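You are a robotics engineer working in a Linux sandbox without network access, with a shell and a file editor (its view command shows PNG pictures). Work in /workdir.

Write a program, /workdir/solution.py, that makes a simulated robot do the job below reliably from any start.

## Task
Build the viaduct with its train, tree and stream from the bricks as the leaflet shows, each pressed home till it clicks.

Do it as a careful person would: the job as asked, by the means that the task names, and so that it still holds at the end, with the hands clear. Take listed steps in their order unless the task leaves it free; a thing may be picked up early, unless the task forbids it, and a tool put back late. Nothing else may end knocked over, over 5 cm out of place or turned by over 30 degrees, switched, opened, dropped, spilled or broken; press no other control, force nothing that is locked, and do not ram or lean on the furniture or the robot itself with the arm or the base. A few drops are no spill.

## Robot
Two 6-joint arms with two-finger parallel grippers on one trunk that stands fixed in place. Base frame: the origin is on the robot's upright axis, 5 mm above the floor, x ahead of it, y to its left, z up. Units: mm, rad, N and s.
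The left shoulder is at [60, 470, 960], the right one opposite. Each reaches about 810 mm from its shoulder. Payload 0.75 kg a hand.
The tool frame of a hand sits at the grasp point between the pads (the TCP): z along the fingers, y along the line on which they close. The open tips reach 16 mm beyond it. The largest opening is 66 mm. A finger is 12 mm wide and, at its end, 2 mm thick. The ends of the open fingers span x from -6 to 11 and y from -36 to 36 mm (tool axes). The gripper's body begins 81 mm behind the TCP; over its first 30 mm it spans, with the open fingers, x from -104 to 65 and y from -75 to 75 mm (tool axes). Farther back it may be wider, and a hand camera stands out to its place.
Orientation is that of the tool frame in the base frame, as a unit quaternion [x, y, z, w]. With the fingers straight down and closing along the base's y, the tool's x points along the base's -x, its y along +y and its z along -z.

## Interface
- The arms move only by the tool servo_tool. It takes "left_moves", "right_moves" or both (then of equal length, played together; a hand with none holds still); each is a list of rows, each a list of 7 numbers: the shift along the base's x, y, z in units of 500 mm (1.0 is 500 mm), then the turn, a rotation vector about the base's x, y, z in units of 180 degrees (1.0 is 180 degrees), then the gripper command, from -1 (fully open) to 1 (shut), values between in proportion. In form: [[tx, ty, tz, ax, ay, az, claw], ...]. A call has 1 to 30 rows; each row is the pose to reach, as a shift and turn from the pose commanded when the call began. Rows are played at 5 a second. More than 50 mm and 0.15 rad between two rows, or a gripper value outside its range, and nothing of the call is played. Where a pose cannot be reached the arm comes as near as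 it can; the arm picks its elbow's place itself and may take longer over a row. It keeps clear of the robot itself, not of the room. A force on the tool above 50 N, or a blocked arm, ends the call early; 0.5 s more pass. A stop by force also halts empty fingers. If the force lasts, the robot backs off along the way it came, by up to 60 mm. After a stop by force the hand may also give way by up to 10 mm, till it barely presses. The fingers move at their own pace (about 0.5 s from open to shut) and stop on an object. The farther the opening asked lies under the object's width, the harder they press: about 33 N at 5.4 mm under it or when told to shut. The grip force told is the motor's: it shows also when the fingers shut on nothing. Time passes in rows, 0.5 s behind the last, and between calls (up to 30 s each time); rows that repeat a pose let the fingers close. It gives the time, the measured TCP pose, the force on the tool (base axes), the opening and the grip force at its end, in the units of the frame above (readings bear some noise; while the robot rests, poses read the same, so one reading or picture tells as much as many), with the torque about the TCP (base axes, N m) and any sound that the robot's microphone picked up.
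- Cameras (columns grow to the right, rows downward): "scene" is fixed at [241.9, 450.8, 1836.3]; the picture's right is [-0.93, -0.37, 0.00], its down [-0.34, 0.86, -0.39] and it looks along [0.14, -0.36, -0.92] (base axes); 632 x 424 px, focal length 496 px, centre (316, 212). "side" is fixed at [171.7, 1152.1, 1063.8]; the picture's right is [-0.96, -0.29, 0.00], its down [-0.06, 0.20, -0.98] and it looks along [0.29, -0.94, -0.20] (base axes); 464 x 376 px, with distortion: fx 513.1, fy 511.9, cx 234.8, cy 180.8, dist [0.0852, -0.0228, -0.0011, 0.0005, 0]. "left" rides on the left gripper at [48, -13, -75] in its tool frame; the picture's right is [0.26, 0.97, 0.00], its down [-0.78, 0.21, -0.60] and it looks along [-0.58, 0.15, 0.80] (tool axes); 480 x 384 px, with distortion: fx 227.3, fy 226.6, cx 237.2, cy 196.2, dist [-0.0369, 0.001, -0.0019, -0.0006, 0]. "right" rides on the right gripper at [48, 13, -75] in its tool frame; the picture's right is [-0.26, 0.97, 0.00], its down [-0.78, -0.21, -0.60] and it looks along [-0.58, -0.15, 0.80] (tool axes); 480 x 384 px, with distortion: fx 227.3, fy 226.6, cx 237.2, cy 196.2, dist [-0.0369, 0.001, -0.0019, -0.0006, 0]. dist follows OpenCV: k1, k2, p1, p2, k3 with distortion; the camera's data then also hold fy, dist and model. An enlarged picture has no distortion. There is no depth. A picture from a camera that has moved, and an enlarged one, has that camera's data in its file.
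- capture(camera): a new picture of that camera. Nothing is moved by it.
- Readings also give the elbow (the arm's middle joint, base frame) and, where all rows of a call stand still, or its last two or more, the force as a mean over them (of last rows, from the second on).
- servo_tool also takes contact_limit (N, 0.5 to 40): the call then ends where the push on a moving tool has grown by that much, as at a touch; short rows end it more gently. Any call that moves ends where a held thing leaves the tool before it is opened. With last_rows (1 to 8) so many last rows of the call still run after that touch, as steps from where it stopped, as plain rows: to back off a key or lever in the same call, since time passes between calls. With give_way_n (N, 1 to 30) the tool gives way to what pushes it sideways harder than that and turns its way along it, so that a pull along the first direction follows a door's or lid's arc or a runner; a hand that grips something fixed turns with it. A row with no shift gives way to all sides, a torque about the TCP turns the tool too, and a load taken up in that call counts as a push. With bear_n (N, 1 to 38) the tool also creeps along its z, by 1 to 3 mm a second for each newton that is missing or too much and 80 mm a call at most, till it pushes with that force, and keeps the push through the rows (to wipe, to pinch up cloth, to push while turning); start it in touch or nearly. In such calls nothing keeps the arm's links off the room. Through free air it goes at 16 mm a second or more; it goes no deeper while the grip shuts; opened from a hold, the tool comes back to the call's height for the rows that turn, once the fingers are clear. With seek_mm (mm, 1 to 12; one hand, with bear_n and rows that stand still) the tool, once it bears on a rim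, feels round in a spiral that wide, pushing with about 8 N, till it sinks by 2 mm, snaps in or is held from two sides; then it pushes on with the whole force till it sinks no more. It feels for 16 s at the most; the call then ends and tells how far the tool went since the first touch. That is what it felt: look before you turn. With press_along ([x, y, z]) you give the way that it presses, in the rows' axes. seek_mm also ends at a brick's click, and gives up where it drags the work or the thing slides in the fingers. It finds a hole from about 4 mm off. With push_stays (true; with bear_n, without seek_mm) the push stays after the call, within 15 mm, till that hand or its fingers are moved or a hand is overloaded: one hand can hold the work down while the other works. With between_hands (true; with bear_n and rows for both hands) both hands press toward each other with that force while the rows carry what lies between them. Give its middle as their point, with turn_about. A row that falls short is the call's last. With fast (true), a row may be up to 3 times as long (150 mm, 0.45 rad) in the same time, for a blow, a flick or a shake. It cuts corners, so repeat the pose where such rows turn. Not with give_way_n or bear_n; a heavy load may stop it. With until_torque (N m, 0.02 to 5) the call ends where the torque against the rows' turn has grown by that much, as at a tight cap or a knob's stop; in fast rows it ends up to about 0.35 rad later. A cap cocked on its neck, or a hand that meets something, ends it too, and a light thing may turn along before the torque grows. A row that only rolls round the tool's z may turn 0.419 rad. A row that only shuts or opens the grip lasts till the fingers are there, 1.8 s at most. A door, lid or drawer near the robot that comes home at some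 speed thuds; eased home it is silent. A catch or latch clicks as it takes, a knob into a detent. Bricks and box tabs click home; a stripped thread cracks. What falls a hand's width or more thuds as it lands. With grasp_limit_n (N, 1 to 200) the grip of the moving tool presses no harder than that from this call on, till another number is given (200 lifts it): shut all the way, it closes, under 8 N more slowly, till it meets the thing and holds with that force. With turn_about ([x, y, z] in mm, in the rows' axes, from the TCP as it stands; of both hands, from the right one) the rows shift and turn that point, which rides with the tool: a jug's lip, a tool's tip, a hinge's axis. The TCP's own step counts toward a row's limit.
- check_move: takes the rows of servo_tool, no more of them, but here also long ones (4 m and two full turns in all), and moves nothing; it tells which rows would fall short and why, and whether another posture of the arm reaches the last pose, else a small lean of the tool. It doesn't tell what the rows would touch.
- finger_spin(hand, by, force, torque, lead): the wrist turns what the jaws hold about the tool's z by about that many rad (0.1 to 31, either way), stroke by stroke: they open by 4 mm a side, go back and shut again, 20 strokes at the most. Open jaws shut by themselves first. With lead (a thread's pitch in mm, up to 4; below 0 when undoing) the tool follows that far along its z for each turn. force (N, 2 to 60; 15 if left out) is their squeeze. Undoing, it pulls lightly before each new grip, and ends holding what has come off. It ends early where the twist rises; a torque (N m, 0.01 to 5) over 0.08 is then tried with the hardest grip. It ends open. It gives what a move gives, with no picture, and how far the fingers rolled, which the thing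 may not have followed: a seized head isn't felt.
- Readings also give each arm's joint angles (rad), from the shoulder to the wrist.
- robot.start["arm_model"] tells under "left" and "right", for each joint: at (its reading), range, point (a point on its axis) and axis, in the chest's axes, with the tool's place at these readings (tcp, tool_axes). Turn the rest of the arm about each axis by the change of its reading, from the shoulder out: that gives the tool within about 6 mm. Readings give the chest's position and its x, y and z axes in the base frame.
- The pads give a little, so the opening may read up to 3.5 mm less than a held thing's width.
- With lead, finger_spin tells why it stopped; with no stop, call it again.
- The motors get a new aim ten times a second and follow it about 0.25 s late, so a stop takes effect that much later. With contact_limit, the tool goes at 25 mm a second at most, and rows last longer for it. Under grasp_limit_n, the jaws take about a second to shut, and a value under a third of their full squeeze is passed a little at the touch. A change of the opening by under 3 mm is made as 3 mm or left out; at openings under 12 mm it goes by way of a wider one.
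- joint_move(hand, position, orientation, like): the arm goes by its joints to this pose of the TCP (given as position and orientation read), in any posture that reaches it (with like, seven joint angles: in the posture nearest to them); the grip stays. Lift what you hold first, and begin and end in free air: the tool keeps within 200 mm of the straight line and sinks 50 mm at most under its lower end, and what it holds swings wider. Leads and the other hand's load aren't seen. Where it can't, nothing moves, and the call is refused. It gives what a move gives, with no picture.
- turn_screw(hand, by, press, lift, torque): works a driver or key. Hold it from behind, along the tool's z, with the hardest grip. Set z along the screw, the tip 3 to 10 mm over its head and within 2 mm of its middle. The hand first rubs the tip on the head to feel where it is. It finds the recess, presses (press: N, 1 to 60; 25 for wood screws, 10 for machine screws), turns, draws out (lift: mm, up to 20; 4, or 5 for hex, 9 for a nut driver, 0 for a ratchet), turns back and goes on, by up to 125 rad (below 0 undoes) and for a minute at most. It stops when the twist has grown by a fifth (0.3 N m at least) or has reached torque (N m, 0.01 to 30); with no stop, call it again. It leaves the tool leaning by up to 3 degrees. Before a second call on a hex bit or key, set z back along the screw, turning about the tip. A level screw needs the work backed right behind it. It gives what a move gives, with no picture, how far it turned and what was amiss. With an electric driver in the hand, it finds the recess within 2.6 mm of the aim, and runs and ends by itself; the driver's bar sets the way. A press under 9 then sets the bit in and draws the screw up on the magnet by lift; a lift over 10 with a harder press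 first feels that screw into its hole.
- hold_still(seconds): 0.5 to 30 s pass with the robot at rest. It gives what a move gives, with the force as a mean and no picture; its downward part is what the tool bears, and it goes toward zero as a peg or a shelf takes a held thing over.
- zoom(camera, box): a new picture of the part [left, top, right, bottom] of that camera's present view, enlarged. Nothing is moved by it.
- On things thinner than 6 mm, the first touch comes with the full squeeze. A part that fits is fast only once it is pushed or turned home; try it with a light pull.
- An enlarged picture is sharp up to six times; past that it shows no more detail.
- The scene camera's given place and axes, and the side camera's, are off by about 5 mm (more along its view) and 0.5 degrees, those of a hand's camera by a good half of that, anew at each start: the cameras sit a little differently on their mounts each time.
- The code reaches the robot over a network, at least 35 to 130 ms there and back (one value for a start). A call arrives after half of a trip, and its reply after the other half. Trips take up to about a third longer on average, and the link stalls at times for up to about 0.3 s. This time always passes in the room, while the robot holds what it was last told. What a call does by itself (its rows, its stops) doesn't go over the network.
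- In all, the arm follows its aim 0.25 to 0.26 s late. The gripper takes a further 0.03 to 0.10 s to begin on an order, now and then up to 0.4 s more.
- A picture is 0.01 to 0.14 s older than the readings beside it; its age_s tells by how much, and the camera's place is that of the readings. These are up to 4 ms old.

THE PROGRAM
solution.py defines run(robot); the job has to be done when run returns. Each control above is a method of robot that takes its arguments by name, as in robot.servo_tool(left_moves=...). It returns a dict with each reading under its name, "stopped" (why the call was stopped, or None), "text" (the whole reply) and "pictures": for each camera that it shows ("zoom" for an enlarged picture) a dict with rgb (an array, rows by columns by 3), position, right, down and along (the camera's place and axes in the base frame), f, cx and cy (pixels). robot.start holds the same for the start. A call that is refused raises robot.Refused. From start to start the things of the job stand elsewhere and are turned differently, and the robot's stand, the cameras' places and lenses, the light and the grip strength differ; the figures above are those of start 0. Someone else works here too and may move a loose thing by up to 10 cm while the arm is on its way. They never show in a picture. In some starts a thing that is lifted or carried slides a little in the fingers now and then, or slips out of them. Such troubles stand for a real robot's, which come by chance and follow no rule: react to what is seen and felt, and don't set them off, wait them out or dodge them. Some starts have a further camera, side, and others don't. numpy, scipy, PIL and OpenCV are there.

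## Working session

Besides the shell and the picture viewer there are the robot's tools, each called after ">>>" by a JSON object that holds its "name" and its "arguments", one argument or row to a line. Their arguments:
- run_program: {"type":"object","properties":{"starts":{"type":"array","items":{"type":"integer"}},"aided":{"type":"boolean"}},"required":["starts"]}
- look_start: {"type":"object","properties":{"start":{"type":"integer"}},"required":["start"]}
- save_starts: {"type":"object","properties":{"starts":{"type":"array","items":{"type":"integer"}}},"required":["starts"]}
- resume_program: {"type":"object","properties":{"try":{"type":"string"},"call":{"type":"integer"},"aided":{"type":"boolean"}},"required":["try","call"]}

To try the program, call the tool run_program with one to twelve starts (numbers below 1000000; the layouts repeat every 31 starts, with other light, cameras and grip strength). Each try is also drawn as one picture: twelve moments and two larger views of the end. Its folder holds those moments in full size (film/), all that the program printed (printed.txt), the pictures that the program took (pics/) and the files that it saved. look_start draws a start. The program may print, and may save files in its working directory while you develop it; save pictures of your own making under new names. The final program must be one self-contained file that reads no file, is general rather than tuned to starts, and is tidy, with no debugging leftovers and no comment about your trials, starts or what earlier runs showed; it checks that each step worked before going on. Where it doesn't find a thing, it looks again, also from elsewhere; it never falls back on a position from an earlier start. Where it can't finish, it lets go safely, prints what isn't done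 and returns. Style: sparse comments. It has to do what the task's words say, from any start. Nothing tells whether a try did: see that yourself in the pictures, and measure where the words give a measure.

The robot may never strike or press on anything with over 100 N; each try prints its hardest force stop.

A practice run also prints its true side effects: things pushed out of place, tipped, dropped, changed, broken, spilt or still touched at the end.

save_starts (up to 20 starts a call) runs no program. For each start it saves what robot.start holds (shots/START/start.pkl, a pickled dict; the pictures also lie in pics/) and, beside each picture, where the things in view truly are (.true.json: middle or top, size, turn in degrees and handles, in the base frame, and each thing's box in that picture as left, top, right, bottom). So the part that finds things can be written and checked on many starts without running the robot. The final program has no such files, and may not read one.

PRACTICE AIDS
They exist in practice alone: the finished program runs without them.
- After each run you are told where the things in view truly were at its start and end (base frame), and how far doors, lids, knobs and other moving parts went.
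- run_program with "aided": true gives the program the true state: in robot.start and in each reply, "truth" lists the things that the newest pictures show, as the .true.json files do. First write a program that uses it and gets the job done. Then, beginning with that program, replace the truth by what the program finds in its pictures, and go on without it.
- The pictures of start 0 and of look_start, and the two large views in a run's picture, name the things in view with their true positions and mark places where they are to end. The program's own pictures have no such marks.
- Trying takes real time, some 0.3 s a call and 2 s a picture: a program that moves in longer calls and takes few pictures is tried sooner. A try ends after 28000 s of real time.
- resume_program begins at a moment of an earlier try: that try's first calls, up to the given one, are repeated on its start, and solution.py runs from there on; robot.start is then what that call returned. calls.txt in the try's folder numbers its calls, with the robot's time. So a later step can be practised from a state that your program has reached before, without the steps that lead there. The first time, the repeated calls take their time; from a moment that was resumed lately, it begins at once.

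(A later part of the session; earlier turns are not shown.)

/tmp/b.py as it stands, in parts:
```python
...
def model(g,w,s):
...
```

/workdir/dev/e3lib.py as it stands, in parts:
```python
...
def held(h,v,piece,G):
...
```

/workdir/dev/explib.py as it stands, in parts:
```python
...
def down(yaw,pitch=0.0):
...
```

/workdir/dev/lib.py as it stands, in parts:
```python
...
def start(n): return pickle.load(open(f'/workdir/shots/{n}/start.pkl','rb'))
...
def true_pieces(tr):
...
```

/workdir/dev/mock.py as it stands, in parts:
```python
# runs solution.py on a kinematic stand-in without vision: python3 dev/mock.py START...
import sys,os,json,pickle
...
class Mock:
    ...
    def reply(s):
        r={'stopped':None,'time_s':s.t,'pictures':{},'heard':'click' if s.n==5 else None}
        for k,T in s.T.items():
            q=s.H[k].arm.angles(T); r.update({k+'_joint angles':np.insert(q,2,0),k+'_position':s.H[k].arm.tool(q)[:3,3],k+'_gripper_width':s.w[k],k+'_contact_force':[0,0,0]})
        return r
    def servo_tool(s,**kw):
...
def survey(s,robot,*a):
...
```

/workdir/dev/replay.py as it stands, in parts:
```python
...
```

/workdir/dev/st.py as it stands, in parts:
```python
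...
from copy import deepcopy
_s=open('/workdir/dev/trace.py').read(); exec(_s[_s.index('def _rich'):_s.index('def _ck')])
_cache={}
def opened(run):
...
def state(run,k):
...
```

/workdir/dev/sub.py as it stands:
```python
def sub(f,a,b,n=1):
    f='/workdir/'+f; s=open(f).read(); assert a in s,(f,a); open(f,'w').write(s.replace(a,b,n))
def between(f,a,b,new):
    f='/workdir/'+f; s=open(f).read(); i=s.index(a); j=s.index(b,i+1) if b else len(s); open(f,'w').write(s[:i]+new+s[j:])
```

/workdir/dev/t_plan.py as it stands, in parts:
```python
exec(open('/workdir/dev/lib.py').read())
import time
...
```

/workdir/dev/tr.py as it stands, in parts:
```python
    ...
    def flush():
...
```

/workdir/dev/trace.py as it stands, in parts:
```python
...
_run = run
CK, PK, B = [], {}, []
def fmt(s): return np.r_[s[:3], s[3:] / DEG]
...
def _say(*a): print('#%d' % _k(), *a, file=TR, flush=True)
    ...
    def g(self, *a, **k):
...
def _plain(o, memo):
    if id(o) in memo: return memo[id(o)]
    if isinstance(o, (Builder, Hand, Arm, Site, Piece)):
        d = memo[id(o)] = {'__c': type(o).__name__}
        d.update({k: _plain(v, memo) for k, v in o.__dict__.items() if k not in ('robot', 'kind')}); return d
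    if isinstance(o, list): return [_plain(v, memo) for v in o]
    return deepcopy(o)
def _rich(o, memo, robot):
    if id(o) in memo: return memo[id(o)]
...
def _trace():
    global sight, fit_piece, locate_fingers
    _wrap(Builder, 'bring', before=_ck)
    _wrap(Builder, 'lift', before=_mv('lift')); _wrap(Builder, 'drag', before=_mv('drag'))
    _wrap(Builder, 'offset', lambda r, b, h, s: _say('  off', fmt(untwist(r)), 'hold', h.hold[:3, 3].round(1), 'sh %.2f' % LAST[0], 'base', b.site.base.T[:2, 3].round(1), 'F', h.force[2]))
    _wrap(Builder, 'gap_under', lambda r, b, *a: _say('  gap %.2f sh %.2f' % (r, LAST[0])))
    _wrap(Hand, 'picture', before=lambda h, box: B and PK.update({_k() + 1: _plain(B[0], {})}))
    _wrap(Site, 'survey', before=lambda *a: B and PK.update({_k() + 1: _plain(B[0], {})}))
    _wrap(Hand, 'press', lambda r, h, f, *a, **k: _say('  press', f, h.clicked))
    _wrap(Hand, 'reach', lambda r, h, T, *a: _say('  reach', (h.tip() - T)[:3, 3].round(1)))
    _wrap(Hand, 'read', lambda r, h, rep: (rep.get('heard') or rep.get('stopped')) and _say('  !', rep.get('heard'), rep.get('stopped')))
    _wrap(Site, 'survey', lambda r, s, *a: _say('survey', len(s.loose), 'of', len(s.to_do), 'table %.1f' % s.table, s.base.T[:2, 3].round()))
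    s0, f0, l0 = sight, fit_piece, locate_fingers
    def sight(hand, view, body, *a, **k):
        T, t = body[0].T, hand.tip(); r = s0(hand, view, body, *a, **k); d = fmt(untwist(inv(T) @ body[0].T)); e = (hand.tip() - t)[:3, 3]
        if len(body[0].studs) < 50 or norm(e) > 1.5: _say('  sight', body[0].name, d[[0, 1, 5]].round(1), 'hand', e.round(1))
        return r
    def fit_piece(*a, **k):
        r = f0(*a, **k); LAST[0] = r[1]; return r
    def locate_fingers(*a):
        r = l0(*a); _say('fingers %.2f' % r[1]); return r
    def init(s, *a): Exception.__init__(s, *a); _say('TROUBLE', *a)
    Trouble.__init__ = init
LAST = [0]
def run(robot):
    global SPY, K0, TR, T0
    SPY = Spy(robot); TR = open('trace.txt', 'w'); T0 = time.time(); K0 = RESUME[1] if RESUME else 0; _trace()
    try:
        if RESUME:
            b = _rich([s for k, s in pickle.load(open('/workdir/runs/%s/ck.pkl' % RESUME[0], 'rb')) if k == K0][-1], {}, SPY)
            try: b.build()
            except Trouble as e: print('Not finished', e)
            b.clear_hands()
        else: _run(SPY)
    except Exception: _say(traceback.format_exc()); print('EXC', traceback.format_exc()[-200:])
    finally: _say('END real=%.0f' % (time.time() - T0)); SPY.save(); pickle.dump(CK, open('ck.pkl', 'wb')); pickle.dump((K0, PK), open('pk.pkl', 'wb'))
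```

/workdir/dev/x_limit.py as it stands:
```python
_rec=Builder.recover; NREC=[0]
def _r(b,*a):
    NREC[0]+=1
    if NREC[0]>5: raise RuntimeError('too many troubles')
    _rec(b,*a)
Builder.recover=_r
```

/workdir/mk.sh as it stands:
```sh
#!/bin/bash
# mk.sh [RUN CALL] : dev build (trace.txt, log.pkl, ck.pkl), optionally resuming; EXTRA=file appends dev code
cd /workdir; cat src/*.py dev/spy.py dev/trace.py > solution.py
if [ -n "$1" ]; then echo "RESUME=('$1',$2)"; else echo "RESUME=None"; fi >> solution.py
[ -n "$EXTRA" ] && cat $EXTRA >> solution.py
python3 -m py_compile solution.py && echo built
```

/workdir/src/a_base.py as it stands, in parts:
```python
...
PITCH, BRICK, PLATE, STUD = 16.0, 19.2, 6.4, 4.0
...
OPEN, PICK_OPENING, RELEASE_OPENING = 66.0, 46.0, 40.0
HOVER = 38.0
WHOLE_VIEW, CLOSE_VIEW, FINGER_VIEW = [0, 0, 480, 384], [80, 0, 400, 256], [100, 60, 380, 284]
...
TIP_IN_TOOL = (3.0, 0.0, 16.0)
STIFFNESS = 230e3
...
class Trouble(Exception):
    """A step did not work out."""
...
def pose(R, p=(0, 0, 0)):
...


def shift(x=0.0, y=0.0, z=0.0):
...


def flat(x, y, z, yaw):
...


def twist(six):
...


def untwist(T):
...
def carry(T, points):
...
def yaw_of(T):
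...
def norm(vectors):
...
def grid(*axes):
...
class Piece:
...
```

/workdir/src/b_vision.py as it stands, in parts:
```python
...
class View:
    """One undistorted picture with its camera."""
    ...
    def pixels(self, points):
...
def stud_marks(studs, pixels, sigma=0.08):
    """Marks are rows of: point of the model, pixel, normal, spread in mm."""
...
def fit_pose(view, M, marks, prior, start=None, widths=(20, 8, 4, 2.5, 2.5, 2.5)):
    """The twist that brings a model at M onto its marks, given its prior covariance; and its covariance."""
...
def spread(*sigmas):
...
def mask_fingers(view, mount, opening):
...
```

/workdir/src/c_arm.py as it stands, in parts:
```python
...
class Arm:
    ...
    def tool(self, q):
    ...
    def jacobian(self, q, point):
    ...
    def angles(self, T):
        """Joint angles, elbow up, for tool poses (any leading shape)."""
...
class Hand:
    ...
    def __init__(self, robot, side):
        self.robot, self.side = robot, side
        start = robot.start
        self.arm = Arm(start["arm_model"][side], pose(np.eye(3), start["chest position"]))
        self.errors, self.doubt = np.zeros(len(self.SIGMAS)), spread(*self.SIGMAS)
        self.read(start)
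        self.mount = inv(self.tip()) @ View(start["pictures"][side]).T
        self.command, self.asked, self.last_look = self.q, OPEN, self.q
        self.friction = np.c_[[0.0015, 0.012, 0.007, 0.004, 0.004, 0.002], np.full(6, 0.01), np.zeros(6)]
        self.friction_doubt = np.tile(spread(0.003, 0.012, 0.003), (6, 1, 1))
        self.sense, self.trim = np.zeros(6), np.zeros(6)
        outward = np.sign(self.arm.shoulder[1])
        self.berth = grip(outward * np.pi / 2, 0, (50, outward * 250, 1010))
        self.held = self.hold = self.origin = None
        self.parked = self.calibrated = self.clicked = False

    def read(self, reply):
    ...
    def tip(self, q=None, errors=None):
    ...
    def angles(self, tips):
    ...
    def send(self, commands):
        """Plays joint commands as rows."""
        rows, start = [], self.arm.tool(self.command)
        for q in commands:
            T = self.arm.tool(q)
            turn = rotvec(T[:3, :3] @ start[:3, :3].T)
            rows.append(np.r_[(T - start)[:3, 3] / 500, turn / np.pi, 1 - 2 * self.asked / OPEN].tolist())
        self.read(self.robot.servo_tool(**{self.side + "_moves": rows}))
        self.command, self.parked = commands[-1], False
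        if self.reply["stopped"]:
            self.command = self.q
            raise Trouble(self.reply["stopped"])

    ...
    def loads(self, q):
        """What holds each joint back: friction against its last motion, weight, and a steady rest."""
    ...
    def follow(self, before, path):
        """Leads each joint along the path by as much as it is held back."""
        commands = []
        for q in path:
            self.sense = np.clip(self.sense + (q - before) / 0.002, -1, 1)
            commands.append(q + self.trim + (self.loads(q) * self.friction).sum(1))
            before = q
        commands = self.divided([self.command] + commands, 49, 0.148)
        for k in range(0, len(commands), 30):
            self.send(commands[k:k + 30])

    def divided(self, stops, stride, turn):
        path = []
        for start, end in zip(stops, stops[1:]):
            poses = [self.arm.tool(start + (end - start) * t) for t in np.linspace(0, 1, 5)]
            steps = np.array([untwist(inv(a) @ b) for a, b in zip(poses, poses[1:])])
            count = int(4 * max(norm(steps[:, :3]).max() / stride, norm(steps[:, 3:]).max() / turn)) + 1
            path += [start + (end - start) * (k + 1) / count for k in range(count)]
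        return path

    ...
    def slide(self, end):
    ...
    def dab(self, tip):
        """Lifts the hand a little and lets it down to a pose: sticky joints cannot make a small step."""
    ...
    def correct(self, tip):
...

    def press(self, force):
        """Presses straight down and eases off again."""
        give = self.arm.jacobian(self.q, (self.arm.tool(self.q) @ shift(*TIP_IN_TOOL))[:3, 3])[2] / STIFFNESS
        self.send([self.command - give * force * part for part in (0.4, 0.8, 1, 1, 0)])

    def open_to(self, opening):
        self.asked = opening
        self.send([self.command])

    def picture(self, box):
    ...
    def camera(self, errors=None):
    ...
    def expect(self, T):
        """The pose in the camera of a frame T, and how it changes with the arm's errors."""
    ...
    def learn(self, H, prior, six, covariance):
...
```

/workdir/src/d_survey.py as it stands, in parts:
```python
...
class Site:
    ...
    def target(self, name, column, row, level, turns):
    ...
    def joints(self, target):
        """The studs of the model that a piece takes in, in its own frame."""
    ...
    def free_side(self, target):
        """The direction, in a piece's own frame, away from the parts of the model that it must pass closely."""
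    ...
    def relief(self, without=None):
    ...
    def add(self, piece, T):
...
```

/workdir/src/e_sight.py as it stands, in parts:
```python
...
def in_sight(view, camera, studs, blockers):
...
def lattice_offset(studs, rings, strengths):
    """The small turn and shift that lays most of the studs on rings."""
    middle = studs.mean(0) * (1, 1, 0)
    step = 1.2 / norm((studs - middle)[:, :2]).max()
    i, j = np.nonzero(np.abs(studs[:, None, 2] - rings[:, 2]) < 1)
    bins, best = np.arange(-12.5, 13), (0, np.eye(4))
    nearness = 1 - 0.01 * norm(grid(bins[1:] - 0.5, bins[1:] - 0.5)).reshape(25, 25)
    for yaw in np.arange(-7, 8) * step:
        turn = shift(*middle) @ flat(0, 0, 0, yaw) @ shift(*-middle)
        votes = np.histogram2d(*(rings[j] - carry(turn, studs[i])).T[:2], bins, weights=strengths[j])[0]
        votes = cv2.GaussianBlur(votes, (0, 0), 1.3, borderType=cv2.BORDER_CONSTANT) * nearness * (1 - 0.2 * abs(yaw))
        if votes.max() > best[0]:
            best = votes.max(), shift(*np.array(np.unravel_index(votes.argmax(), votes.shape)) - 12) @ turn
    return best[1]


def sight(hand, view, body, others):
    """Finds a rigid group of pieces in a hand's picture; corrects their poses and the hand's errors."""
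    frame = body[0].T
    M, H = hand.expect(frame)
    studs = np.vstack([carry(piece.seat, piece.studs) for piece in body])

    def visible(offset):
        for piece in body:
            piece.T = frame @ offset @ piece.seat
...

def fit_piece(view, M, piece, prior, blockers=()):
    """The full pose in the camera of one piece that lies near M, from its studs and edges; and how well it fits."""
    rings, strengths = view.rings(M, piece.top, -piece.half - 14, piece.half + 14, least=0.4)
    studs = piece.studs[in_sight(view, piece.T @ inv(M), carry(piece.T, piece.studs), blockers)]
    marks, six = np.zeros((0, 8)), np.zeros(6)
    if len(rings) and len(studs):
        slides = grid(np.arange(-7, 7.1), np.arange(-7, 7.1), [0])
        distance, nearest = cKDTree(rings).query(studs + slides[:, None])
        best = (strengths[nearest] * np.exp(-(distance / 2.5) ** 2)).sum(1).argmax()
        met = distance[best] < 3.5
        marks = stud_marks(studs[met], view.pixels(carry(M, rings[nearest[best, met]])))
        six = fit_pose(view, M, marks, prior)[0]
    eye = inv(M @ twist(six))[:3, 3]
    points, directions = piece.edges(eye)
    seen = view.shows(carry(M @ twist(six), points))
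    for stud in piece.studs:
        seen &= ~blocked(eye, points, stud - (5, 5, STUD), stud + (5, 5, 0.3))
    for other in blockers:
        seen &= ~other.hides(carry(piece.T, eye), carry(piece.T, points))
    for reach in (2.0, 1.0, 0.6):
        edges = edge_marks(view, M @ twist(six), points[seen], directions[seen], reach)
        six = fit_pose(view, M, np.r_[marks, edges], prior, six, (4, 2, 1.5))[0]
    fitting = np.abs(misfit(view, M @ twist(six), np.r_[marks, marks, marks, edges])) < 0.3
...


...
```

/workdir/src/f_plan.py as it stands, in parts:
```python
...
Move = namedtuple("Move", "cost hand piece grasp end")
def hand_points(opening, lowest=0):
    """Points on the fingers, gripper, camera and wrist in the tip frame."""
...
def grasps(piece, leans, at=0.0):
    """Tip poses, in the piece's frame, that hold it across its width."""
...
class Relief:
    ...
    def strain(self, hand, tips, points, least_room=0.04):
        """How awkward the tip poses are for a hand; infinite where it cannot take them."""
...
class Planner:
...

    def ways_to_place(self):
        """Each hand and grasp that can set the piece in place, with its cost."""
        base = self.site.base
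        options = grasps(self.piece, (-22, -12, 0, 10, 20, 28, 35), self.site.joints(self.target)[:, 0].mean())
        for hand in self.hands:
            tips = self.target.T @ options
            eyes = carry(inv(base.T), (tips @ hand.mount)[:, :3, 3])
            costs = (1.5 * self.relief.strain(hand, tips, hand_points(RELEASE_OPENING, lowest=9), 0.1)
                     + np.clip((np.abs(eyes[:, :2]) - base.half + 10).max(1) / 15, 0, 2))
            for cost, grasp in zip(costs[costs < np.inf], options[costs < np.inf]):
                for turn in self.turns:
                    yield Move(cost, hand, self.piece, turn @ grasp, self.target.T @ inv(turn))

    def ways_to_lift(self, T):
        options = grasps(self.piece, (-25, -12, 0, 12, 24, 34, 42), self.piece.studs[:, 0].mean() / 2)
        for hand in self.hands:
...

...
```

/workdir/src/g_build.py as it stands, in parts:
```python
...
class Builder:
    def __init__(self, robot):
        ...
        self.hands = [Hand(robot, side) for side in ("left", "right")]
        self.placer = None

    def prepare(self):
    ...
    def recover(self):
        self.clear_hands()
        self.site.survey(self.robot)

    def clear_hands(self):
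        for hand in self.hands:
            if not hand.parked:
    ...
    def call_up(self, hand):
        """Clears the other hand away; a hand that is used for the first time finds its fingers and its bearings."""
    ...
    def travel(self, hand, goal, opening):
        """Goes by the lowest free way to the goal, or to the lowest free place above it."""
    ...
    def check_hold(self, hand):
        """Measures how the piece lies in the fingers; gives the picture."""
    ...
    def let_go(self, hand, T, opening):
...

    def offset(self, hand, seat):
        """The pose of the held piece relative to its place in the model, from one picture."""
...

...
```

View /workdir/pics/m.png

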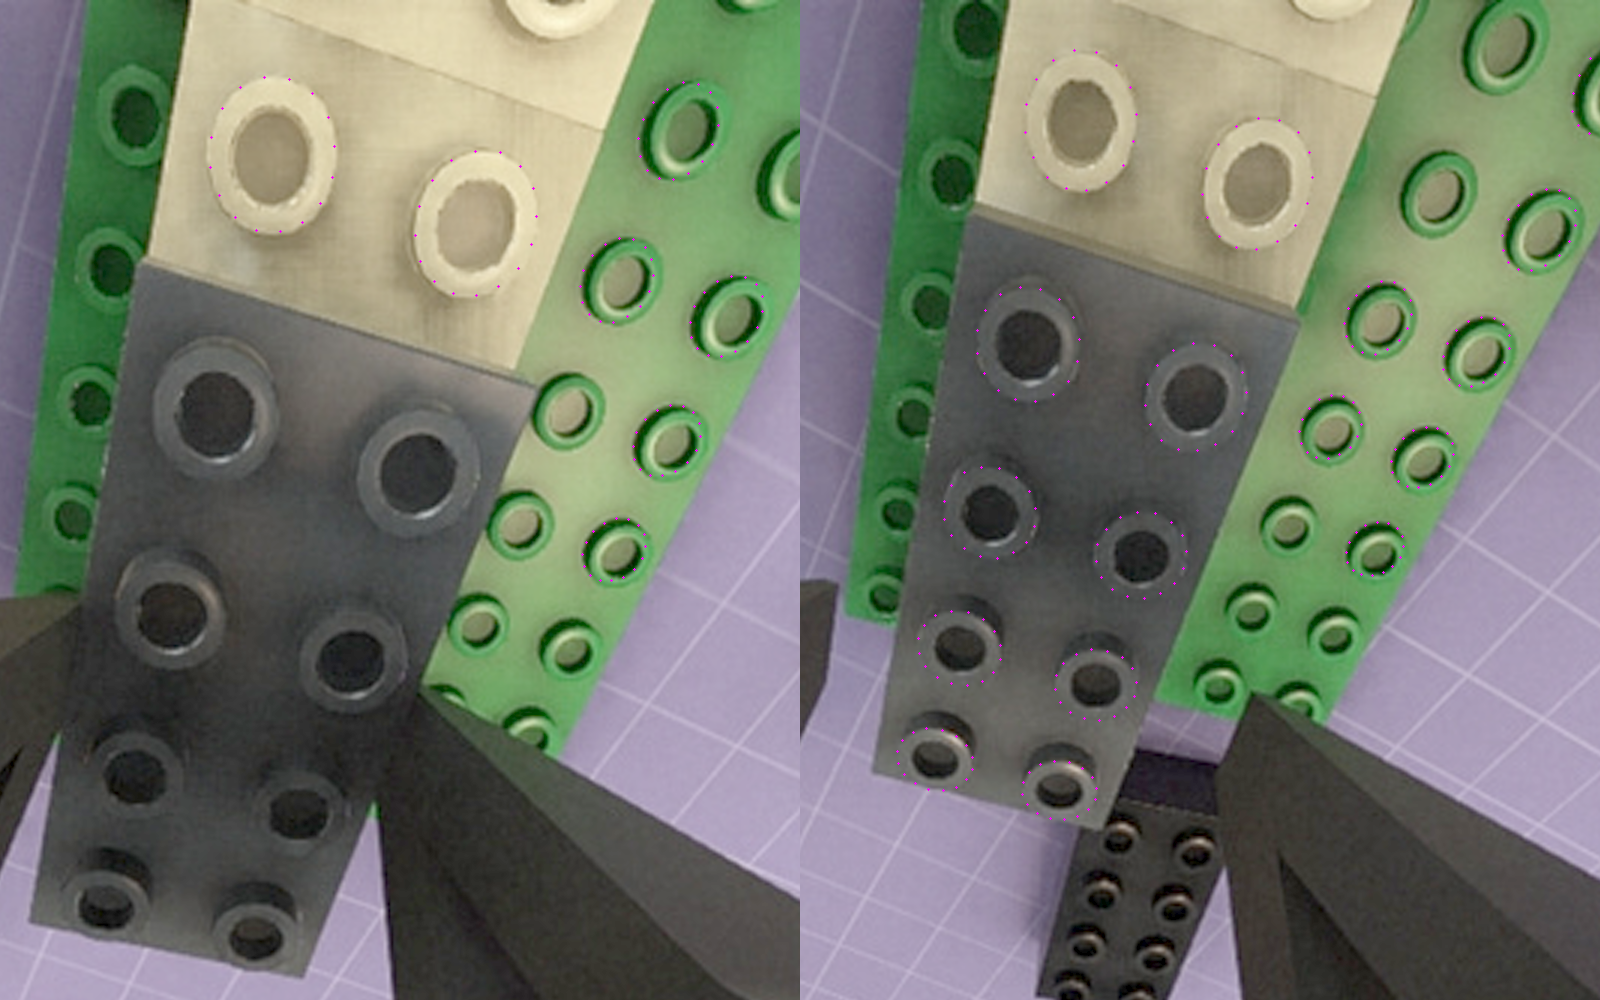

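```bash
cd /workdir && python3 - <<'E'
exec(open('/workdir/dev/sub.py').read())
between('src/c_arm.py','    def press(self, force):','    def open_to','''    def press(self, force):
        """Presses straight down, then eases off until the hand bears only its own weight."""
        give = self.arm.jacobian(self.q, (self.arm.tool(self.q) @ shift(*TIP_IN_TOOL))[:3, 3])[2] / STIFFNESS
        self.sense = np.zeros(6)
        slack = self.q + (self.loads(self.q) * self.friction).sum(1)
        self.send(self.divided([self.command - give * force * part for part in (0, 0.4, 0.8, 1, 1, 0.3)] + [slack]))

''')
sub('src/c_arm.py','def divided(self, stops, stride, turn):','def divided(self, stops, stride=49, turn=0.148):')
sub('src/c_arm.py','self.divided([self.command] + commands, 49, 0.148)','self.divided([self.command] + commands)')
sub('src/c_arm.py','''        self.mount = inv(self.tip()) @ View(start["pictures"][side]).T
''','''        self.lens = View(start["pictures"][side])
        self.mount = inv(self.tip()) @ self.lens.T
        self.lens.clear = cv2.rectangle(0 * self.lens.clear, CLOSE_VIEW[:2], CLOSE_VIEW[2:], 1, cv2.FILLED)
        mask_fingers(self.lens, self.mount, 2 * PITCH)
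''')
sub('src/e_sight.py','step = 1.2 / norm((studs - middle)[:, :2]).max()','step = 1.2 / max(norm((studs - middle)[:, :2]).max(), PITCH / 2)')
between('src/e_sight.py','def sight(hand','def fit_piece','''def open_studs(body):
    """The studs of a group of pieces that no piece covers, in the frame of the first."""
    studs = np.vstack([carry(piece.T, piece.studs) for piece in body])
    covered = np.any([piece.distance(studs + (0, 0, 1)) < 0 for piece in body], 0)
    return carry(inv(body[0].T), studs[~covered])


def sight(hand, view, body, others, leap=1):
    """Finds a rigid group of pieces, up to so many studs off, in a picture; corrects it and the hand's errors."""
    frame = body[0].T
    M, H = hand.expect(frame)
    studs = open_studs(body)

    def visible(offset):
        for piece in body:
            piece.T = frame @ offset @ piece.seat
        return in_sight(view, hand.camera(), carry(frame @ offset, studs), body + others)

    def rings_round(offset, points, margin):
        levels = [points[np.abs(points[:, 2] - z) < 0.5] for z in np.unique(points[:, 2].round(1))]
        found = [view.rings(M @ offset, p[0, 2], p.min(0)[:2] - margin, p.max(0)[:2] + margin) for p in levels]
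        if sum(len(strengths) for _, strengths in found) < 2:
            raise Trouble(f"no studs where the {body[0].name} should be")
        return tuple(np.concatenate(part) for part in zip(*found))

    def score(offset):
        met = cKDTree(rings).query(carry(offset, studs))[0] < 2.5
        return met.sum() - 0.5 * np.sum(visible(offset) & ~met) - np.sqrt(met.sum()) * min(norm(offset[:2, 3]) / 40, 0.4)

    try:
        expected = studs[visible(np.eye(4))]
        rings, strengths = rings_round(np.eye(4), expected, 44 if leap else 16)
        offset, steps = lattice_offset(expected, rings, strengths), np.arange(-leap - 1, leap + 2) * PITCH
        options = [offset @ shift(*step) for step in grid(steps, steps)]
        offset = max(options, key=score) if leap else min(options, key=lambda T: norm(carry(T, expected) - expected).sum())
        six, free = untwist(offset), max(1.5, norm(offset[:2, 3]))
        freedom = spread(free, free, 0.01, 1e-4, 1e-4, max(0.02, abs(six[5])))
        prior = H @ hand.doubt @ H.T + freedom + spread(0.1, 0.1, 0.1, 0.001, 0.001, 0.001)
        for reach in (3.5, 1.0):
            expected = studs[visible(twist(six))]
            rings = rings_round(twist(six), expected, 12)[0]
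            distance, nearest = cKDTree(rings).query(expected)
            met = distance < reach
            if met.sum() < max(min(3, len(studs)), 0.45 * len(expected)) or free > 1.7 * PITCH:
                raise Trouble(f"the {body[0].name} is not where it was")
            marks = stud_marks(expected[met], view.pixels(carry(M @ twist(six), rings[nearest[met]])))
            six, covariance = fit_pose(view, M, marks, prior, six)
        hand.learn(H, prior, six, covariance)
        found = hand.camera() @ M @ twist(six)
        frame = flat(*found[:2, 3], frame[2, 3], yaw_of(found))
        return M @ twist(six)
    finally:
        for piece in body:
            piece.T = frame @ piece.seat


''')
between('src/f_plan.py','    def ways_to_place','    def ways_to_lift','''    def ways_to_place(self):
        """Each hand and grasp that can set the piece in place with enough of the model in sight, with its cost."""
        site = self.site
        studs = carry(site.base.T, open_studs(site.model))
        options = grasps(self.piece, (-22, -12, 0, 10, 20, 28, 35), site.joints(self.target)[:, 0].mean())
        for hand in self.hands:
            costs = self.relief.strain(hand, self.target.T @ options, hand_points(RELEASE_OPENING, lowest=9), 0.1)
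            for cost, grasp in zip(costs[costs < np.inf], options[costs < np.inf]):
                seen = in_sight(hand.lens, self.target.T @ grasp @ hand.mount, studs, site.model + [self.target]).sum()
                for turn in self.turns if seen > 3 else ():
                    yield Move(1.5 * cost + (9 / seen) ** 2, hand, self.piece, turn @ grasp, self.target.T @ inv(turn))

''')
E
cat dev/t_plan.py; cat > /tmp/t.py <<'E'
exec(open('/workdir/dev/lib.py').read())
class R: pass
r=R(); r.start=start(0); b=Builder(r); s=b.site; s.base.T=np.eye(4); h=b.hands[0]
for e in s.to_do:
    t=s.target(*e); studs=open_studs(s.model)
    o=grasps(t,(-22,-12,0,10,20,35),s.joints(t)[:,0].mean())
    print(e[:2],*[str(np.array([in_sight(h.lens,t.T@g@h.mount,studs,s.model+[t]).sum() for g in o]).reshape(-1,6)[:4]).replace('\n','') for h in b.hands[:1+(len(o)==12)]])
    s.model.append(t)
E
python3 /tmp/t.py
```

```text
exec(open('/workdir/dev/lib.py').read())
import time
class R: pass
for n in ([int(a) for a in sys.argv[1:]] or range(31)):
    r=R(); r.start=start(n); T=true_pieces(things(n))
    H=[Hand(r,s) for s in ('left','right')]
    for flip in (0,1):
        T=true_pieces(things(n))
        s=Site(T[0].T[2,3]); s.base.T=T[0].T
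        if (s.base.T[0,1]<0)!=flip: s.base.T=s.base.T@flat(0,0,0,np.pi)
        s.loose=T[1:]; s.lay_out(); out=[]; t=time.time(); worst=0
        for step in LEAFLET:
            for e in step:
                tg=s.target(*e); C=[p for p in s.loose if p.name==e[0]]
                if not C:
                    w=cheapest(Planner(s,H,Piece(e[0],np.eye(4)),tg).ways_to_place()); out.append('(%s%.1f)'%(w.hand.side[0],w.cost) if w else '(XXX)'); s.model.append(tg); continue
                t0=time.time()
                P=[Planner(s,H,p,tg) for p in C]; m=cheapest(p.direct() for p in P); k=''
                if not m or m.cost>RELAY_COST:
                    m2=cheapest(p.relay() for p in P)
                    if m2 and (not m or m2.cost<m.cost): m,k=m2,'R'
                if not m: m,k=cheapest(p.drag() for p in P),'DRAG'
                worst=max(worst,time.time()-t0)
                out.append('%s%s%.1f'%(k,m.hand.side[0],m.cost) if m else 'NONE'); s.loose.remove(m.piece if m else C[0]); s.model.append(tg)
        print(n,flip,s.base.T[:2,3].round(),round(yaw_of(s.base.T)/DEG),' '.join(out),'t %.0f/%.1f'%(time.time()-t,worst),flush=True)
('beige brick', 1) [[19 18 15 15 15 14] [12 13 14 15 13  8] [ 5  8 10 16 24 32] [14 13 12 12 12 15]]
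('beige brick', 7) [[22 23 22 26 27 24] [17 19 20 22 20 16] [20 21 22 27 27 25] [27 24 21 21 22 22]]
('beige brick', 13) [[ 5  8 10 14 18 29] [ 9 12 12 13 11 10] [17 16 15 15 15 16] [19 16 13 13 14 12]]
('grey brick', 1) [[20 20 17 17 16 15] [13 15 13 12 13 18] [ 8 11 11 11 18 19] [18 19 16 16 16 18]]
('grey brick', 7) [[26 28 26 24 22 22] [21 24 23 23 25 35] [23 26 23 21 21 23] [33 33 29 28 28 31]]
('grey brick', 13) [[ 8 11 12 13 24 26] [12 15 14 13 14 21] [17 18 16 15 15 15] [19 20 17 16 16 17]]
('arch', 4) [[15 10 10  9  9  5] [11 11 13 13 17 17]] [[ 8  7  7  8  9 11] [ 8  9  9 13 11  9]]
('arch', 10) [[10  8 11 14 19 17] [12 11 11 12 14 12]] [[ 8  7  7 10 15 24] [12 10  5  5  5  2]]
('deck plate', 3) [[16 14 13 12 13  8] [10 14 17 19 28 31]] [[12 10 11 11 11 12] [ 8 13 13 19 26 22]]
('deck plate', 7) [[18 16 17 18 21 16] [17 16 17 19 24 23]] [[13 12 14 16 20 26] [17 16 10 13 15 10]]
('deck plate', 11) [[ 7 11 16 23 30 26] [15 14 15 14 17 12]] [[ 7 12 15 17 24 32] [14 12  7  8  9  4]]
('yellow brick', 3.5) [[17 19 13 13 12  8] [12 16 20 21 28 28]] [[12 13 13 14 14 12] [ 6 13 22 21 22 18]]
('black brick', 8) [[15 16 11 12 14 13] [14 18 17 13 14 14]] [[12 13 12 14 18 24] [ 8 10 11  8  5  2]]
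('red brick', 7) [[21 23 20 19 14  7] [ 9 21 22 18 21 13] [21 23 24 20 17 16] [34 47 38 25 21 11]]
('red slope', 9) [[20 25 22 23 21 16] [19 18 16 15 16 12]] [[19 23 19 21 25 25] [17 16  8  6  6  4]]
('white plate', 6.5) [[15 14 10  5  3  3] [18 17 17 16 18 15]] [[18 15 15 16 16 14] [13 15  9  6  5  7]]
('blue plate', 4) [[ 8  2  0  0  3 10] [ 9  9 10 13 13 14]] [[ 7  1  0  0  3 10] [10 10 11 14 14 16]]
('brown round brick', 10) [[10 12 12 14 19 18] [10 11  7  0  1  0] [12 13  0  0  0  5] [13 11 10  0  0  0]]
('lime round brick', 10) [[13 16 13 14 15 15] [ 9 10  7  6  2  1] [13 16  0  0  0  0] [16  9 10  0  0  0]]
```

```bash
cd /workdir && python3 - <<'E'
exec(open('/workdir/dev/sub.py').read())
between('src/g_build.py','    def offset(self','def run(robot)','''    def offset(self, hand, seat, leap=0):
        """The pose of the held piece relative to its place in the model, from one picture."""
        view = self.check_hold(hand)
        return inv(hand.mount @ sight(hand, view, self.site.model, self.site.loose, leap) @ seat) @ hand.hold

    def place(self, move):
        site, hand, piece = self.site, move.hand, move.piece
        seat, target = inv(site.base.T) @ move.end, Piece(piece.name, move.end)
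        aside = site.free_side(target)

        def aim(height, away):
            return site.base.T @ seat @ shift(*aside * away, height) @ inv(hand.hold)

        self.travel(hand, aim(25, 6), 0)
        height = self.offset(hand, seat, leap=1)[2, 3]
        moved, self.confirmed = norm((site.base.T @ seat - move.end)[:3, 3]) > 5 and not self.confirmed, False
        if moved:
            raise Trouble("the model has moved")
        while height > 30:
            hand.slide(aim(height - 15, 6))
            height = min(self.offset(hand, seat)[2, 3], height - 15)
        hand.slide(aim(10, 5))
        self.offset(hand, seat)
        hand.clicked = False
        try:
            self.peck(hand, seat, aim, site.joints(Piece(piece.name, site.base.T @ seat)) * (1, 1, 0))
        except Trouble:
            # A piece that has sunk onto its studs would take the model up with it.
            if not hand.clicked and (hand.tip() - aim(STUD - 0.7, 0))[2, 3] > 0 or hand.opening < 20:
                raise
        site.add(piece, site.base.T @ seat)
        self.placer = hand
        self.let_go(hand, piece.T, RELEASE_OPENING)
        return True

    def peck(self, hand, seat, aim, joints):
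        """Dabs the held piece on its studs until it sinks onto them, and presses it down."""
        def misses():
            moved = carry(self.offset(hand, seat), joints) - joints
            return norm(moved[:, :2]).max(), moved[:, 2].max(), moved[:, 2].mean()

        goal, unloaded = (7.5, 2), hand.force[2]
        for count in range(45):
            hand.dab(aim(*goal))
            wide, highest, height = misses()
            if height > 15 or hand.force[2] > unloaded + 25:
                raise Trouble("something is in the way")
            resting = height < STUD + 0.7 or height < STUD + 2 and hand.force[2] > unloaded + 8
            if highest < STUD - 0.25 or resting and wide < 0.45 + 0.02 * count:
                hand.press(min(12 + 1.7 * len(joints), 24))
                if hand.clicked or misses()[1] < STUD - 0.4:
                    return
            else:
                hand.correct(aim(height if resting else goal[0], goal[1]))
                if wide < 3 or count > 1:
                    goal = 2.3, 0.2
        raise Trouble("it does not find its studs")

    def gap_under(self, hand, piece):
        """How far a piece of the model stands proud of its place."""
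        view = hand.picture(CLOSE_VIEW)
        M = sight(hand, view, self.site.model[:-1], self.site.loose + [piece], leap=0) @ piece.seat
        piece.T = self.site.base.T @ piece.seat
        seen, share = fit_piece(view, M, piece, spread(0.3, 0.3, 2, 0.03, 0.03, 0.01), self.site.model[:-1])
        return carry(inv(M) @ seen, self.site.joints(piece) * (1, 1, 0))[:, 2].max()

    def press_home(self):
        """Presses on the newest piece with the fingertips, unless it has clicked and lies flush."""
        hand, piece = self.placer, self.site.model[-1]
        x = self.site.joints(piece)[:, 0]
        if hand.parked:
            self.call_up(hand)
            self.travel(hand, shift(z=HOVER) @ piece.T @ inv(hand.hold), RELEASE_OPENING)
        ends = [x.mean()] * 2 if np.ptp(x) < 20 else [x.min() + 8, x.max() - 8]
        for at, force in zip([x.mean()] + ends * 2, (18, 24, 24, 30, 30)):
            if self.gap_under(hand, piece) < 1.5 and hand.clicked:
                return True
            spot = np.array([min(at, piece.studs[:, 0].max() + 5), 0, piece.height + 1])
            touch = pose((piece.T @ inv(hand.hold))[:3, :3], carry(piece.T, spot))
            hand.asked = 0
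            hand.reach(shift(z=11) @ touch, 3)
            hand.follow(hand.q, [hand.angles(shift(z=z) @ touch) for z in (4, 0)])
            hand.press(force)
            hand.slide(shift(z=24) @ touch)
            hand.open_to(RELEASE_OPENING)
        return hand.clicked or self.gap_under(hand, piece) < 1


''')
sub('src/g_build.py','        self.placer = None\n','        self.placer, self.confirmed = None, False\n')
sub('src/g_build.py','''        self.site.survey(self.robot)

    def clear_hands''','''        self.site.survey(self.robot)
        self.confirmed = True

    def clear_hands''')
sub('src/c_arm.py','''        self.read(self.robot.servo_tool(**{self.side + "_moves": rows}))
''','''        try:
            self.read(self.robot.servo_tool(**{self.side + "_moves": rows}))
        except self.robot.Refused as refusal:
            raise Trouble(str(refusal)) from refusal
''')
sub('dev/trace.py',"lambda r, b, h, s: _say('  off'","lambda r, b, h, s, **k: _say('  off'")
sub('dev/mock.py',"'click' if s.n==5 else None","'click' if 'press' in [f.name for f in traceback.extract_stack()] else None")
E
cat > dev/t_off.py <<'E'
# re-evaluates offset / gap on logged pictures: t_off.py RUN [a b]
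exec(open('/workdir/dev/st.py').read()); import re,time
run=sys.argv[1]; lo,hi=(int(sys.argv[2]),int(sys.argv[3])) if len(sys.argv)>2 else (None,None)
lines=[l for l in open(f'/workdir/runs/{run}/trace.txt') if l.startswith('#') and l.split()[1] in('off','gap','press','TROUBLE')]
for i,l in enumerate(lines):
    k=int(l.split()[0][1:]); w=l.split()[1]
    if k not in opened(run)[2]: continue
    if not (lo<=k<=hi if lo else w in('gap','TROUBLE') or lines[i-1].split()[1]=='press'): continue
    b,h,v=state(run,k); h.robot.k-=1; t0=time.time()
    try:
        if h.held:
            t=b.site.target(*b.site.to_do[0]); T=max((t.T@flat(0,0,0,n*np.pi/2) for n in t.turns),key=lambda T:T[:3,0]@(h.tip()@h.hold)[:3,0])
            print(k,h.held.name,fmt(untwist(b.offset(h,inv(b.site.base.T)@T,w=='TROUBLE'))),'%.1fs'%(time.time()-t0))
        else: print(k,'   gap %.2f'%b.gap_under(h,b.site.model[-1]),'was',l.split()[2])
    except Trouble as e: print(k,e)
E
python3 dev/t_off.py 017_start3; python3 dev/t_off.py 017_start0; python3 dev/t_off.py 017_start3 306 314
```

```text
45 beige brick [ 0.07  0.06  0.08  0.27 -0.23 -0.13] 0.1s
48    gap 0.19 was 0.27
68 beige brick [ 0.06  0.07  0.06  0.18 -0.14  0.01] 0.1s
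71    gap 0.24 was 0.35
109 beige brick [ 0.   -0.    0.05 -0.06 -0.11  0.06] 0.0s
112    gap 0.32 was 0.38
133 grey brick [ 0.38 -0.04 -0.24 -0.08 -0.7   0.01] 0.1s
136    gap 0.11 was 0.14
157 grey brick [-0.22  0.06  0.62  0.2  -0.24  0.06] 0.1s
160    gap 1.21 was 1.26
166    gap 0.96 was 0.97
194 grey brick [ 0.3   1.14  3.49 -0.48 -0.23 -0.21] 0.1s
198 grey brick [-0.19 -0.05 -0.76 -0.05  0.26  0.32] 0.1s
201    gap 0.13 was 0.24
208 no studs where the base plate should be
256 arch [ 0.12 -0.12  0.37  0.38  0.2   0.02] 0.0s
259    gap 0.33 was 0.54
292 arch [-0.4  -0.19  0.39 -0.05  0.14  0.11] 0.0s
295    gap 0.63 was 0.67
338 deck plate [ 0.05 -0.43  0.54  0.16  0.06  0.16] 0.1s
341    gap 0.11 was 3.16
347    gap 0.89 was 3.45
353    gap 0.13 was 3.20
359    gap -0.12 was 3.42
47 beige brick [-0.02  0.01 -0.   -0.18  0.32  0.02] 0.1s
50    gap 0.59 was 0.65
56    gap 0.44 was 0.52
88 beige brick [-0.13  0.08  0.15 -0.26  0.34  0.3 ] 0.1s
91    gap 1.07 was 1.11
97    gap 0.81 was 0.90
113 beige brick [ 0.02 -0.05  0.26 -0.05 -0.24 -0.02] 0.1s
116    gap 0.79 was 0.70
146 grey brick [-0.15  0.37 -0.5   0.3   0.3   0.16] 0.1s
149    gap 0.47 was 0.56
169 grey brick [ 0.05 -0.32  0.13 -1.35 -0.31  0.16] 0.1s
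172    gap 0.79 was 0.87
199 grey brick [ 1.16  0.01  0.85  0.85 -3.14 -0.36] 0.1s
202    gap 0.25 was 0.38
235 arch [-0.    0.16  0.18  0.38 -0.3  -0.09] 0.1s
306 deck plate [ 1.05 -0.1   6.28 -0.26 -0.42 -0.22] 0.1s
308 deck plate [ 0.49 -0.91  4.88 -0.02 -0.5   0.24] 0.1s
310 deck plate [ 0.5  -0.9   4.5  -0.14  0.08  0.21] 0.1s
312 deck plate [ 0.5  -1.43  5.    0.23  0.2   0.26] 0.1s
314 deck plate [ 0.59 -1.35  4.82  0.07  0.22  0.32] 0.1s
```

```bash
cd /workdir && python3 - <<'E'
exec(open('/workdir/dev/sub.py').read())
sub('dev/trace.py','''    if isinstance(o, list): return [_plain(v, memo) for v in o]
''','''    if isinstance(o, list): return [_plain(v, memo) for v in o]
    if isinstance(o, View): return _VIEWS.setdefault(id(o), {'__c': 'View', 'K': o.K, 'clear': o.clear, 'size': o.size, 'T': o.T})
''')
sub('dev/trace.py','CK, PK, B = [], {}, []','CK, PK, B, _VIEWS = [], {}, [], {}')
E
cat dev/t_survey.py; python3 dev/t_survey.py 2>&1 | cut -c1-220 | tail -30; EXTRA=dev/x_limit.py ./mk.sh && python3 dev/mock.py 4 5
```

```text
exec(open('/workdir/dev/lib.py').read())
from replay import *
import time
for run in sys.argv[1:]:
    L=load(run); k=[i for i,e in enumerate(L) if e[0]=='capture'][0]; r=Replay(L); r.k=k-1
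    s=Site(760-BRICK); t=time.time(); s.survey(r); s.lay_out(); T=true_pieces(things(int(run.split('start')[1])%31))
    print(run,'tiles',r.k-k,'t %.1f'%(time.time()-t),'table %.1f'%s.table,T[0].T[2,3],'found',len(s.loose),s.back)
    off=(s.base.T-T[0].T)[:2,3]; E=[]
    for t in T[1:]:
        c=[p for p in s.loose if p.name==t.name and norm((p.T-t.T)[:2,3]-off)<12]
        if not c: print('  MISSING',t.name); continue
        per=360/len(t.turns); E.append((norm((c[0].T-t.T)[:2,3]-off),((yaw_of(c[0].T)-yaw_of(t.T))/DEG+per/2)%per-per/2))
    print('  off',off,'max err',np.abs(E[:-1]).max(0),'slope',np.array(E[-1]))
    ov=View(unpack(L[k][2])['pictures']['scene']); print('  ',{p.name[:5]:tuple(int(a) for a in np.exp(colour_of(ov,p))-15) for p in s.loose+[s.base]})
    for side in ('left','right'):
        ks=[i for i,e in enumerate(L) if e[0]=='zoom' and e[1]['camera']==side]
        h=Hand(r,side); h.read(L[ks[0]-1][2]); h.mount,q=locate_fingers(View(pic(L[ks[0]])),h.mount,h.opening); o=[]
        for j in ks[1:3]:
            v=View(pic(L[j])); mask_fingers(v,h.mount,h.opening); t0=h.tip()
            try: sight_all(h,v,s.model+s.loose,s.table); o.append(fmt(untwist(inv(t0)@h.tip())).round(1))
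            except Trouble as e: o.append(str(e))
        print('  ',side,round(q,2),*o)
built
4 sim time 577
5 sim time 609
```

```bash
cd /workdir && python3 dev/t_survey.py 013_start9 013_start13 013_start15 013_start26 2>&1 | grep -v "{" | cut -c1-200
```

```text
013_start9 tiles 12 t 2.6 table 737.3 737.0 found 18 [  0.99   0.14 645.32]
  MISSING grey brick
  off [-1.75  1.21] max err [2.69 1.12] slope [1.35 0.8 ]
   left 0.99 [ 6.6  1.2  1.7  0.6  1.9 -1.8] [-0.3 -0.9 -0.6 -0.2  0.2 -0. ]
   right 1.0 [-2.1  8.4 -0.  -2.4 -2.9  0.9] [-0.2  0.1 -0.2  0.1 -0.  -0. ]
013_start13 tiles 12 t 4.9 table 754.9 750.0 found 19 [  1.    -0.09 646.15]
  off [ 0.03 11.8 ] max err [3.17 2.22] slope [ 1.6  -0.08]
   left 1.0 [ 7.4  9.7 -3.7 -2.3 -1.1 -2. ] [ 0.1 -0.1 -0.4  0.   0.1  0. ]
   right 1.0 [-6.4  9.3 -2.9  0.1 -0.9 -0.3] [-0.5 -0.2 -0.6 -0.   0.2 -0. ]
013_start15 tiles 12 t 3.3 table 739.2 733.0 found 19 [  0.99   0.12 656.94]
  off [0.87 6.25] max err [1.37 1.17] slope [ 0.44 -0.38]
   left 0.97 [ 5.6  2.3 -5.6  2.8 -0.3 -2.4] [-0.2  0.4  0.2  0.1  0.1 -0.1]
   right 0.99 [-3.5  3.6 -4.3  0.4 -1.  -1.9] [-0.1  0.6 -0.4  0.2  0.1 -0. ]
013_start26 tiles 15 t 3.0 table 763.0 751.0 found 19 [  1.     0.05 675.47]
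  off [-7.57 -3.14] max err [1.2  0.82] slope [ 0.89 -0.22]
   left 0.94 [  3.2 -13.3  -9.9   1.7   0.2   2.2] [ 3.8  2.6 -1.6  0.9 -1.2  0.3]
   right 0.99 [  4.5   9.  -13.3   1.3  -2.1  -0.1] [ 0.8 -0.7  0.5 -0.4 -0.2  0. ]
```

>>> {"name": "run_program", "arguments": {
  "starts": [3,4],
  "aided": true
}}

```text
start 3: the program ran to its end; ended at 719 s after 568 calls; force stops 0; side effects: none; picture: runs/018_start3/film.png
truly, at the start (base frame, mm): green base plate middle [369.0, 164.0, 750.0], turned -90.0 degrees; beige two-by-two brick middle [483.0, 264.0, 756.0], turned 83.0 degrees; beige two-by-two brick middle [318.0, 3.0, 756.0], turned -42.0 degrees; beige two-by-two brick middle [559.0, -224.0, 756.0], turned 138.0 degrees; grey two-by-two brick middle [503.0, -7.0, 756.0], turned -98.0 degrees; grey two-by-two brick middle [281.0, -201.0, 756.0], turned -154.0 degrees; grey two-by-two brick middle [569.0, 83.0, 756.0], turned -121.0 degrees; beige two-by-six arch brick middle [566.0, -156.0, 756.0], turned 160.0 degrees; beige two-by-six arch brick middle [324.0, -111.0, 756.0], turned 74.0 degrees; dark grey two-by-four building plate middle [497.0, 340.0, 750.0], turned 84.0 degrees; dark grey two-by-four building plate middle [434.0, 349.0, 750.0], turned -102.0 degrees; dark grey two-by-four building plate middle [544.0, 246.0, 750.0], turned -126.0 degrees; black two-by-four brick middle [437.0, -31.0, 756.0], turned -81.0 degrees; yellow two-by-three brick middle [359.0, 345.0, 756.0], turned 157.0 degrees; red two-by-two brick middle [359.0, -251.0, 756.0], turned 58.0 degrees; red two-by-two sloped brick middle [623.0, 321.0, 756.0], turned 77.0 degrees
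truly, at the end (base frame, mm): green base plate middle [348.0, 158.0, 750.0], turned -87.0 degrees; beige two-by-two brick middle [337.0, 61.0, 763.0], turned -87.0 degrees; beige two-by-two brick middle [332.0, 157.0, 763.0], turned -177.0 degrees; beige two-by-two brick middle [327.0, 253.0, 763.0], turned 3.0 degrees; grey two-by-two brick middle [332.0, 157.0, 782.0], turned 3.0 degrees; grey two-by-two brick middle [327.0, 253.0, 782.0], turned -177.0 degrees; grey two-by-two brick middle [337.0, 61.0, 782.0], turned -87.0 degrees; beige two-by-six arch brick middle [330.0, 205.0, 801.0], turned -87.0 degrees; beige two-by-six arch brick middle [335.0, 109.0, 801.0], turned -87.0 degrees; dark grey two-by-four building plate middle [336.0, 93.0, 814.0], turned 93.0 degrees; dark grey two-by-four building plate middle [329.0, 221.0, 814.0], turned -87.0 degrees; dark grey two-by-four building plate middle [332.0, 157.0, 814.0], turned -87.0 degrees; black two-by-four brick middle [331.0, 173.0, 827.0], turned -87.0 degrees; yellow two-by-three brick middle [335.0, 101.0, 827.0], turned -87.0 degrees; red two-by-two brick middle [332.0, 157.0, 846.0], turned 3.0 degrees; red two-by-two sloped brick middle [330.0, 189.0, 846.0], turned 93.0 degrees
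While setting the brown round brick in place: the model has moved. Looking again.

start 4: the program ran to its end; ended at 888 s after 719 calls; force stops 0; side effects: viaduct on the floor; viaduct on the floor; viaduct on the floor; viaduct on the floor; viaduct on the floor; viaduct on the floor; picture: runs/018_start4/film.png
truly, at the start (base frame, mm): green base plate middle [395.0, 102.0, 744.0], turned -92.0 degrees; beige two-by-two brick middle [606.0, 359.0, 750.0], turned -17.0 degrees; beige two-by-two brick middle [523.0, -186.0, 750.0], turned -3.0 degrees; beige two-by-two brick middle [383.0, -260.0, 750.0], turned 89.0 degrees; grey two-by-two brick middle [531.0, 187.0, 750.0], turned -125.0 degrees; grey two-by-two brick middle [446.0, -241.0, 750.0], turned -66.0 degrees; grey two-by-two brick middle [562.0, -6.0, 750.0], turned -108.0 degrees; beige two-by-six arch brick middle [284.0, -235.0, 750.0], turned 156.0 degrees; beige two-by-six arch brick middle [307.0, -122.0, 750.0], turned -101.0 degrees; dark grey two-by-four building plate middle [515.0, 325.0, 744.0], turned 82.0 degrees; dark grey two-by-four building plate middle [453.0, 335.0, 744.0], turned -103.0 degrees; dark grey two-by-four building plate middle [590.0, 246.0, 744.0], turned -168.0 degrees; black two-by-four brick middle [567.0, -99.0, 750.0], turned 146.0 degrees; yellow two-by-three brick middle [392.0, 378.0, 750.0], turned -163.0 degrees; red two-by-two brick middle [520.0, -246.0, 750.0], turned 92.0 degrees; red two-by-two sloped brick middle [653.0, 305.0, 750.0], turned -129.0 degrees
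truly, at the end (base frame, mm): green base plate middle [54.0, 334.0, 67.0], turned -97.0 degrees; beige two-by-two brick middle [73.0, 420.0, 24.0], turned -97.0 degrees; beige two-by-two brick middle [50.0, 236.0, 72.0], turned -141.0 degrees; beige two-by-two brick middle [62.0, 328.0, 48.0], turned 37.0 degrees; grey two-by-two brick middle [91.0, 417.0, 19.0], turned 83.0 degrees; grey two-by-two brick middle [80.0, 324.0, 44.0], turned 83.0 degrees; grey two-by-two brick middle [69.0, 232.0, 68.0], turned 39.0 degrees; beige two-by-six arch brick middle [93.0, 275.0, 51.0], turned 83.0 degrees; beige two-by-six arch brick middle [104.0, 367.0, 27.0], turned -97.0 degrees; dark grey two-by-four building plate middle [111.0, 319.0, 36.0], turned -97.0 degrees; dark grey two-by-four building plate middle [119.0, 380.0, 19.0], turned 84.0 degrees; dark grey two-by-four building plate middle [103.0, 257.0, 53.0], turned 83.0 degrees; black two-by-four brick middle [121.0, 301.0, 37.0], turned -97.0 degrees; yellow two-by-three brick middle [131.0, 370.0, 18.0], turned 84.0 degrees; red two-by-two brick middle [142.0, 313.0, 29.0], turned -97.0 degrees; red two-by-two sloped brick middle [138.0, 282.0, 37.0], turned -96.0 degrees
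While setting the beige brick in place: the model has moved. Looking again.
While setting the grey brick in place: the model has moved. Looking again.
While setting the arch in place: the model has moved. Looking again.
While setting the deck plate in place: the model has moved. Looking again.
While pressing the blue plate home: the base plate is not where it was. Looking again.
Not finished: the base plate is not in sight. Still to add: brown round brick, lime round brick.
```

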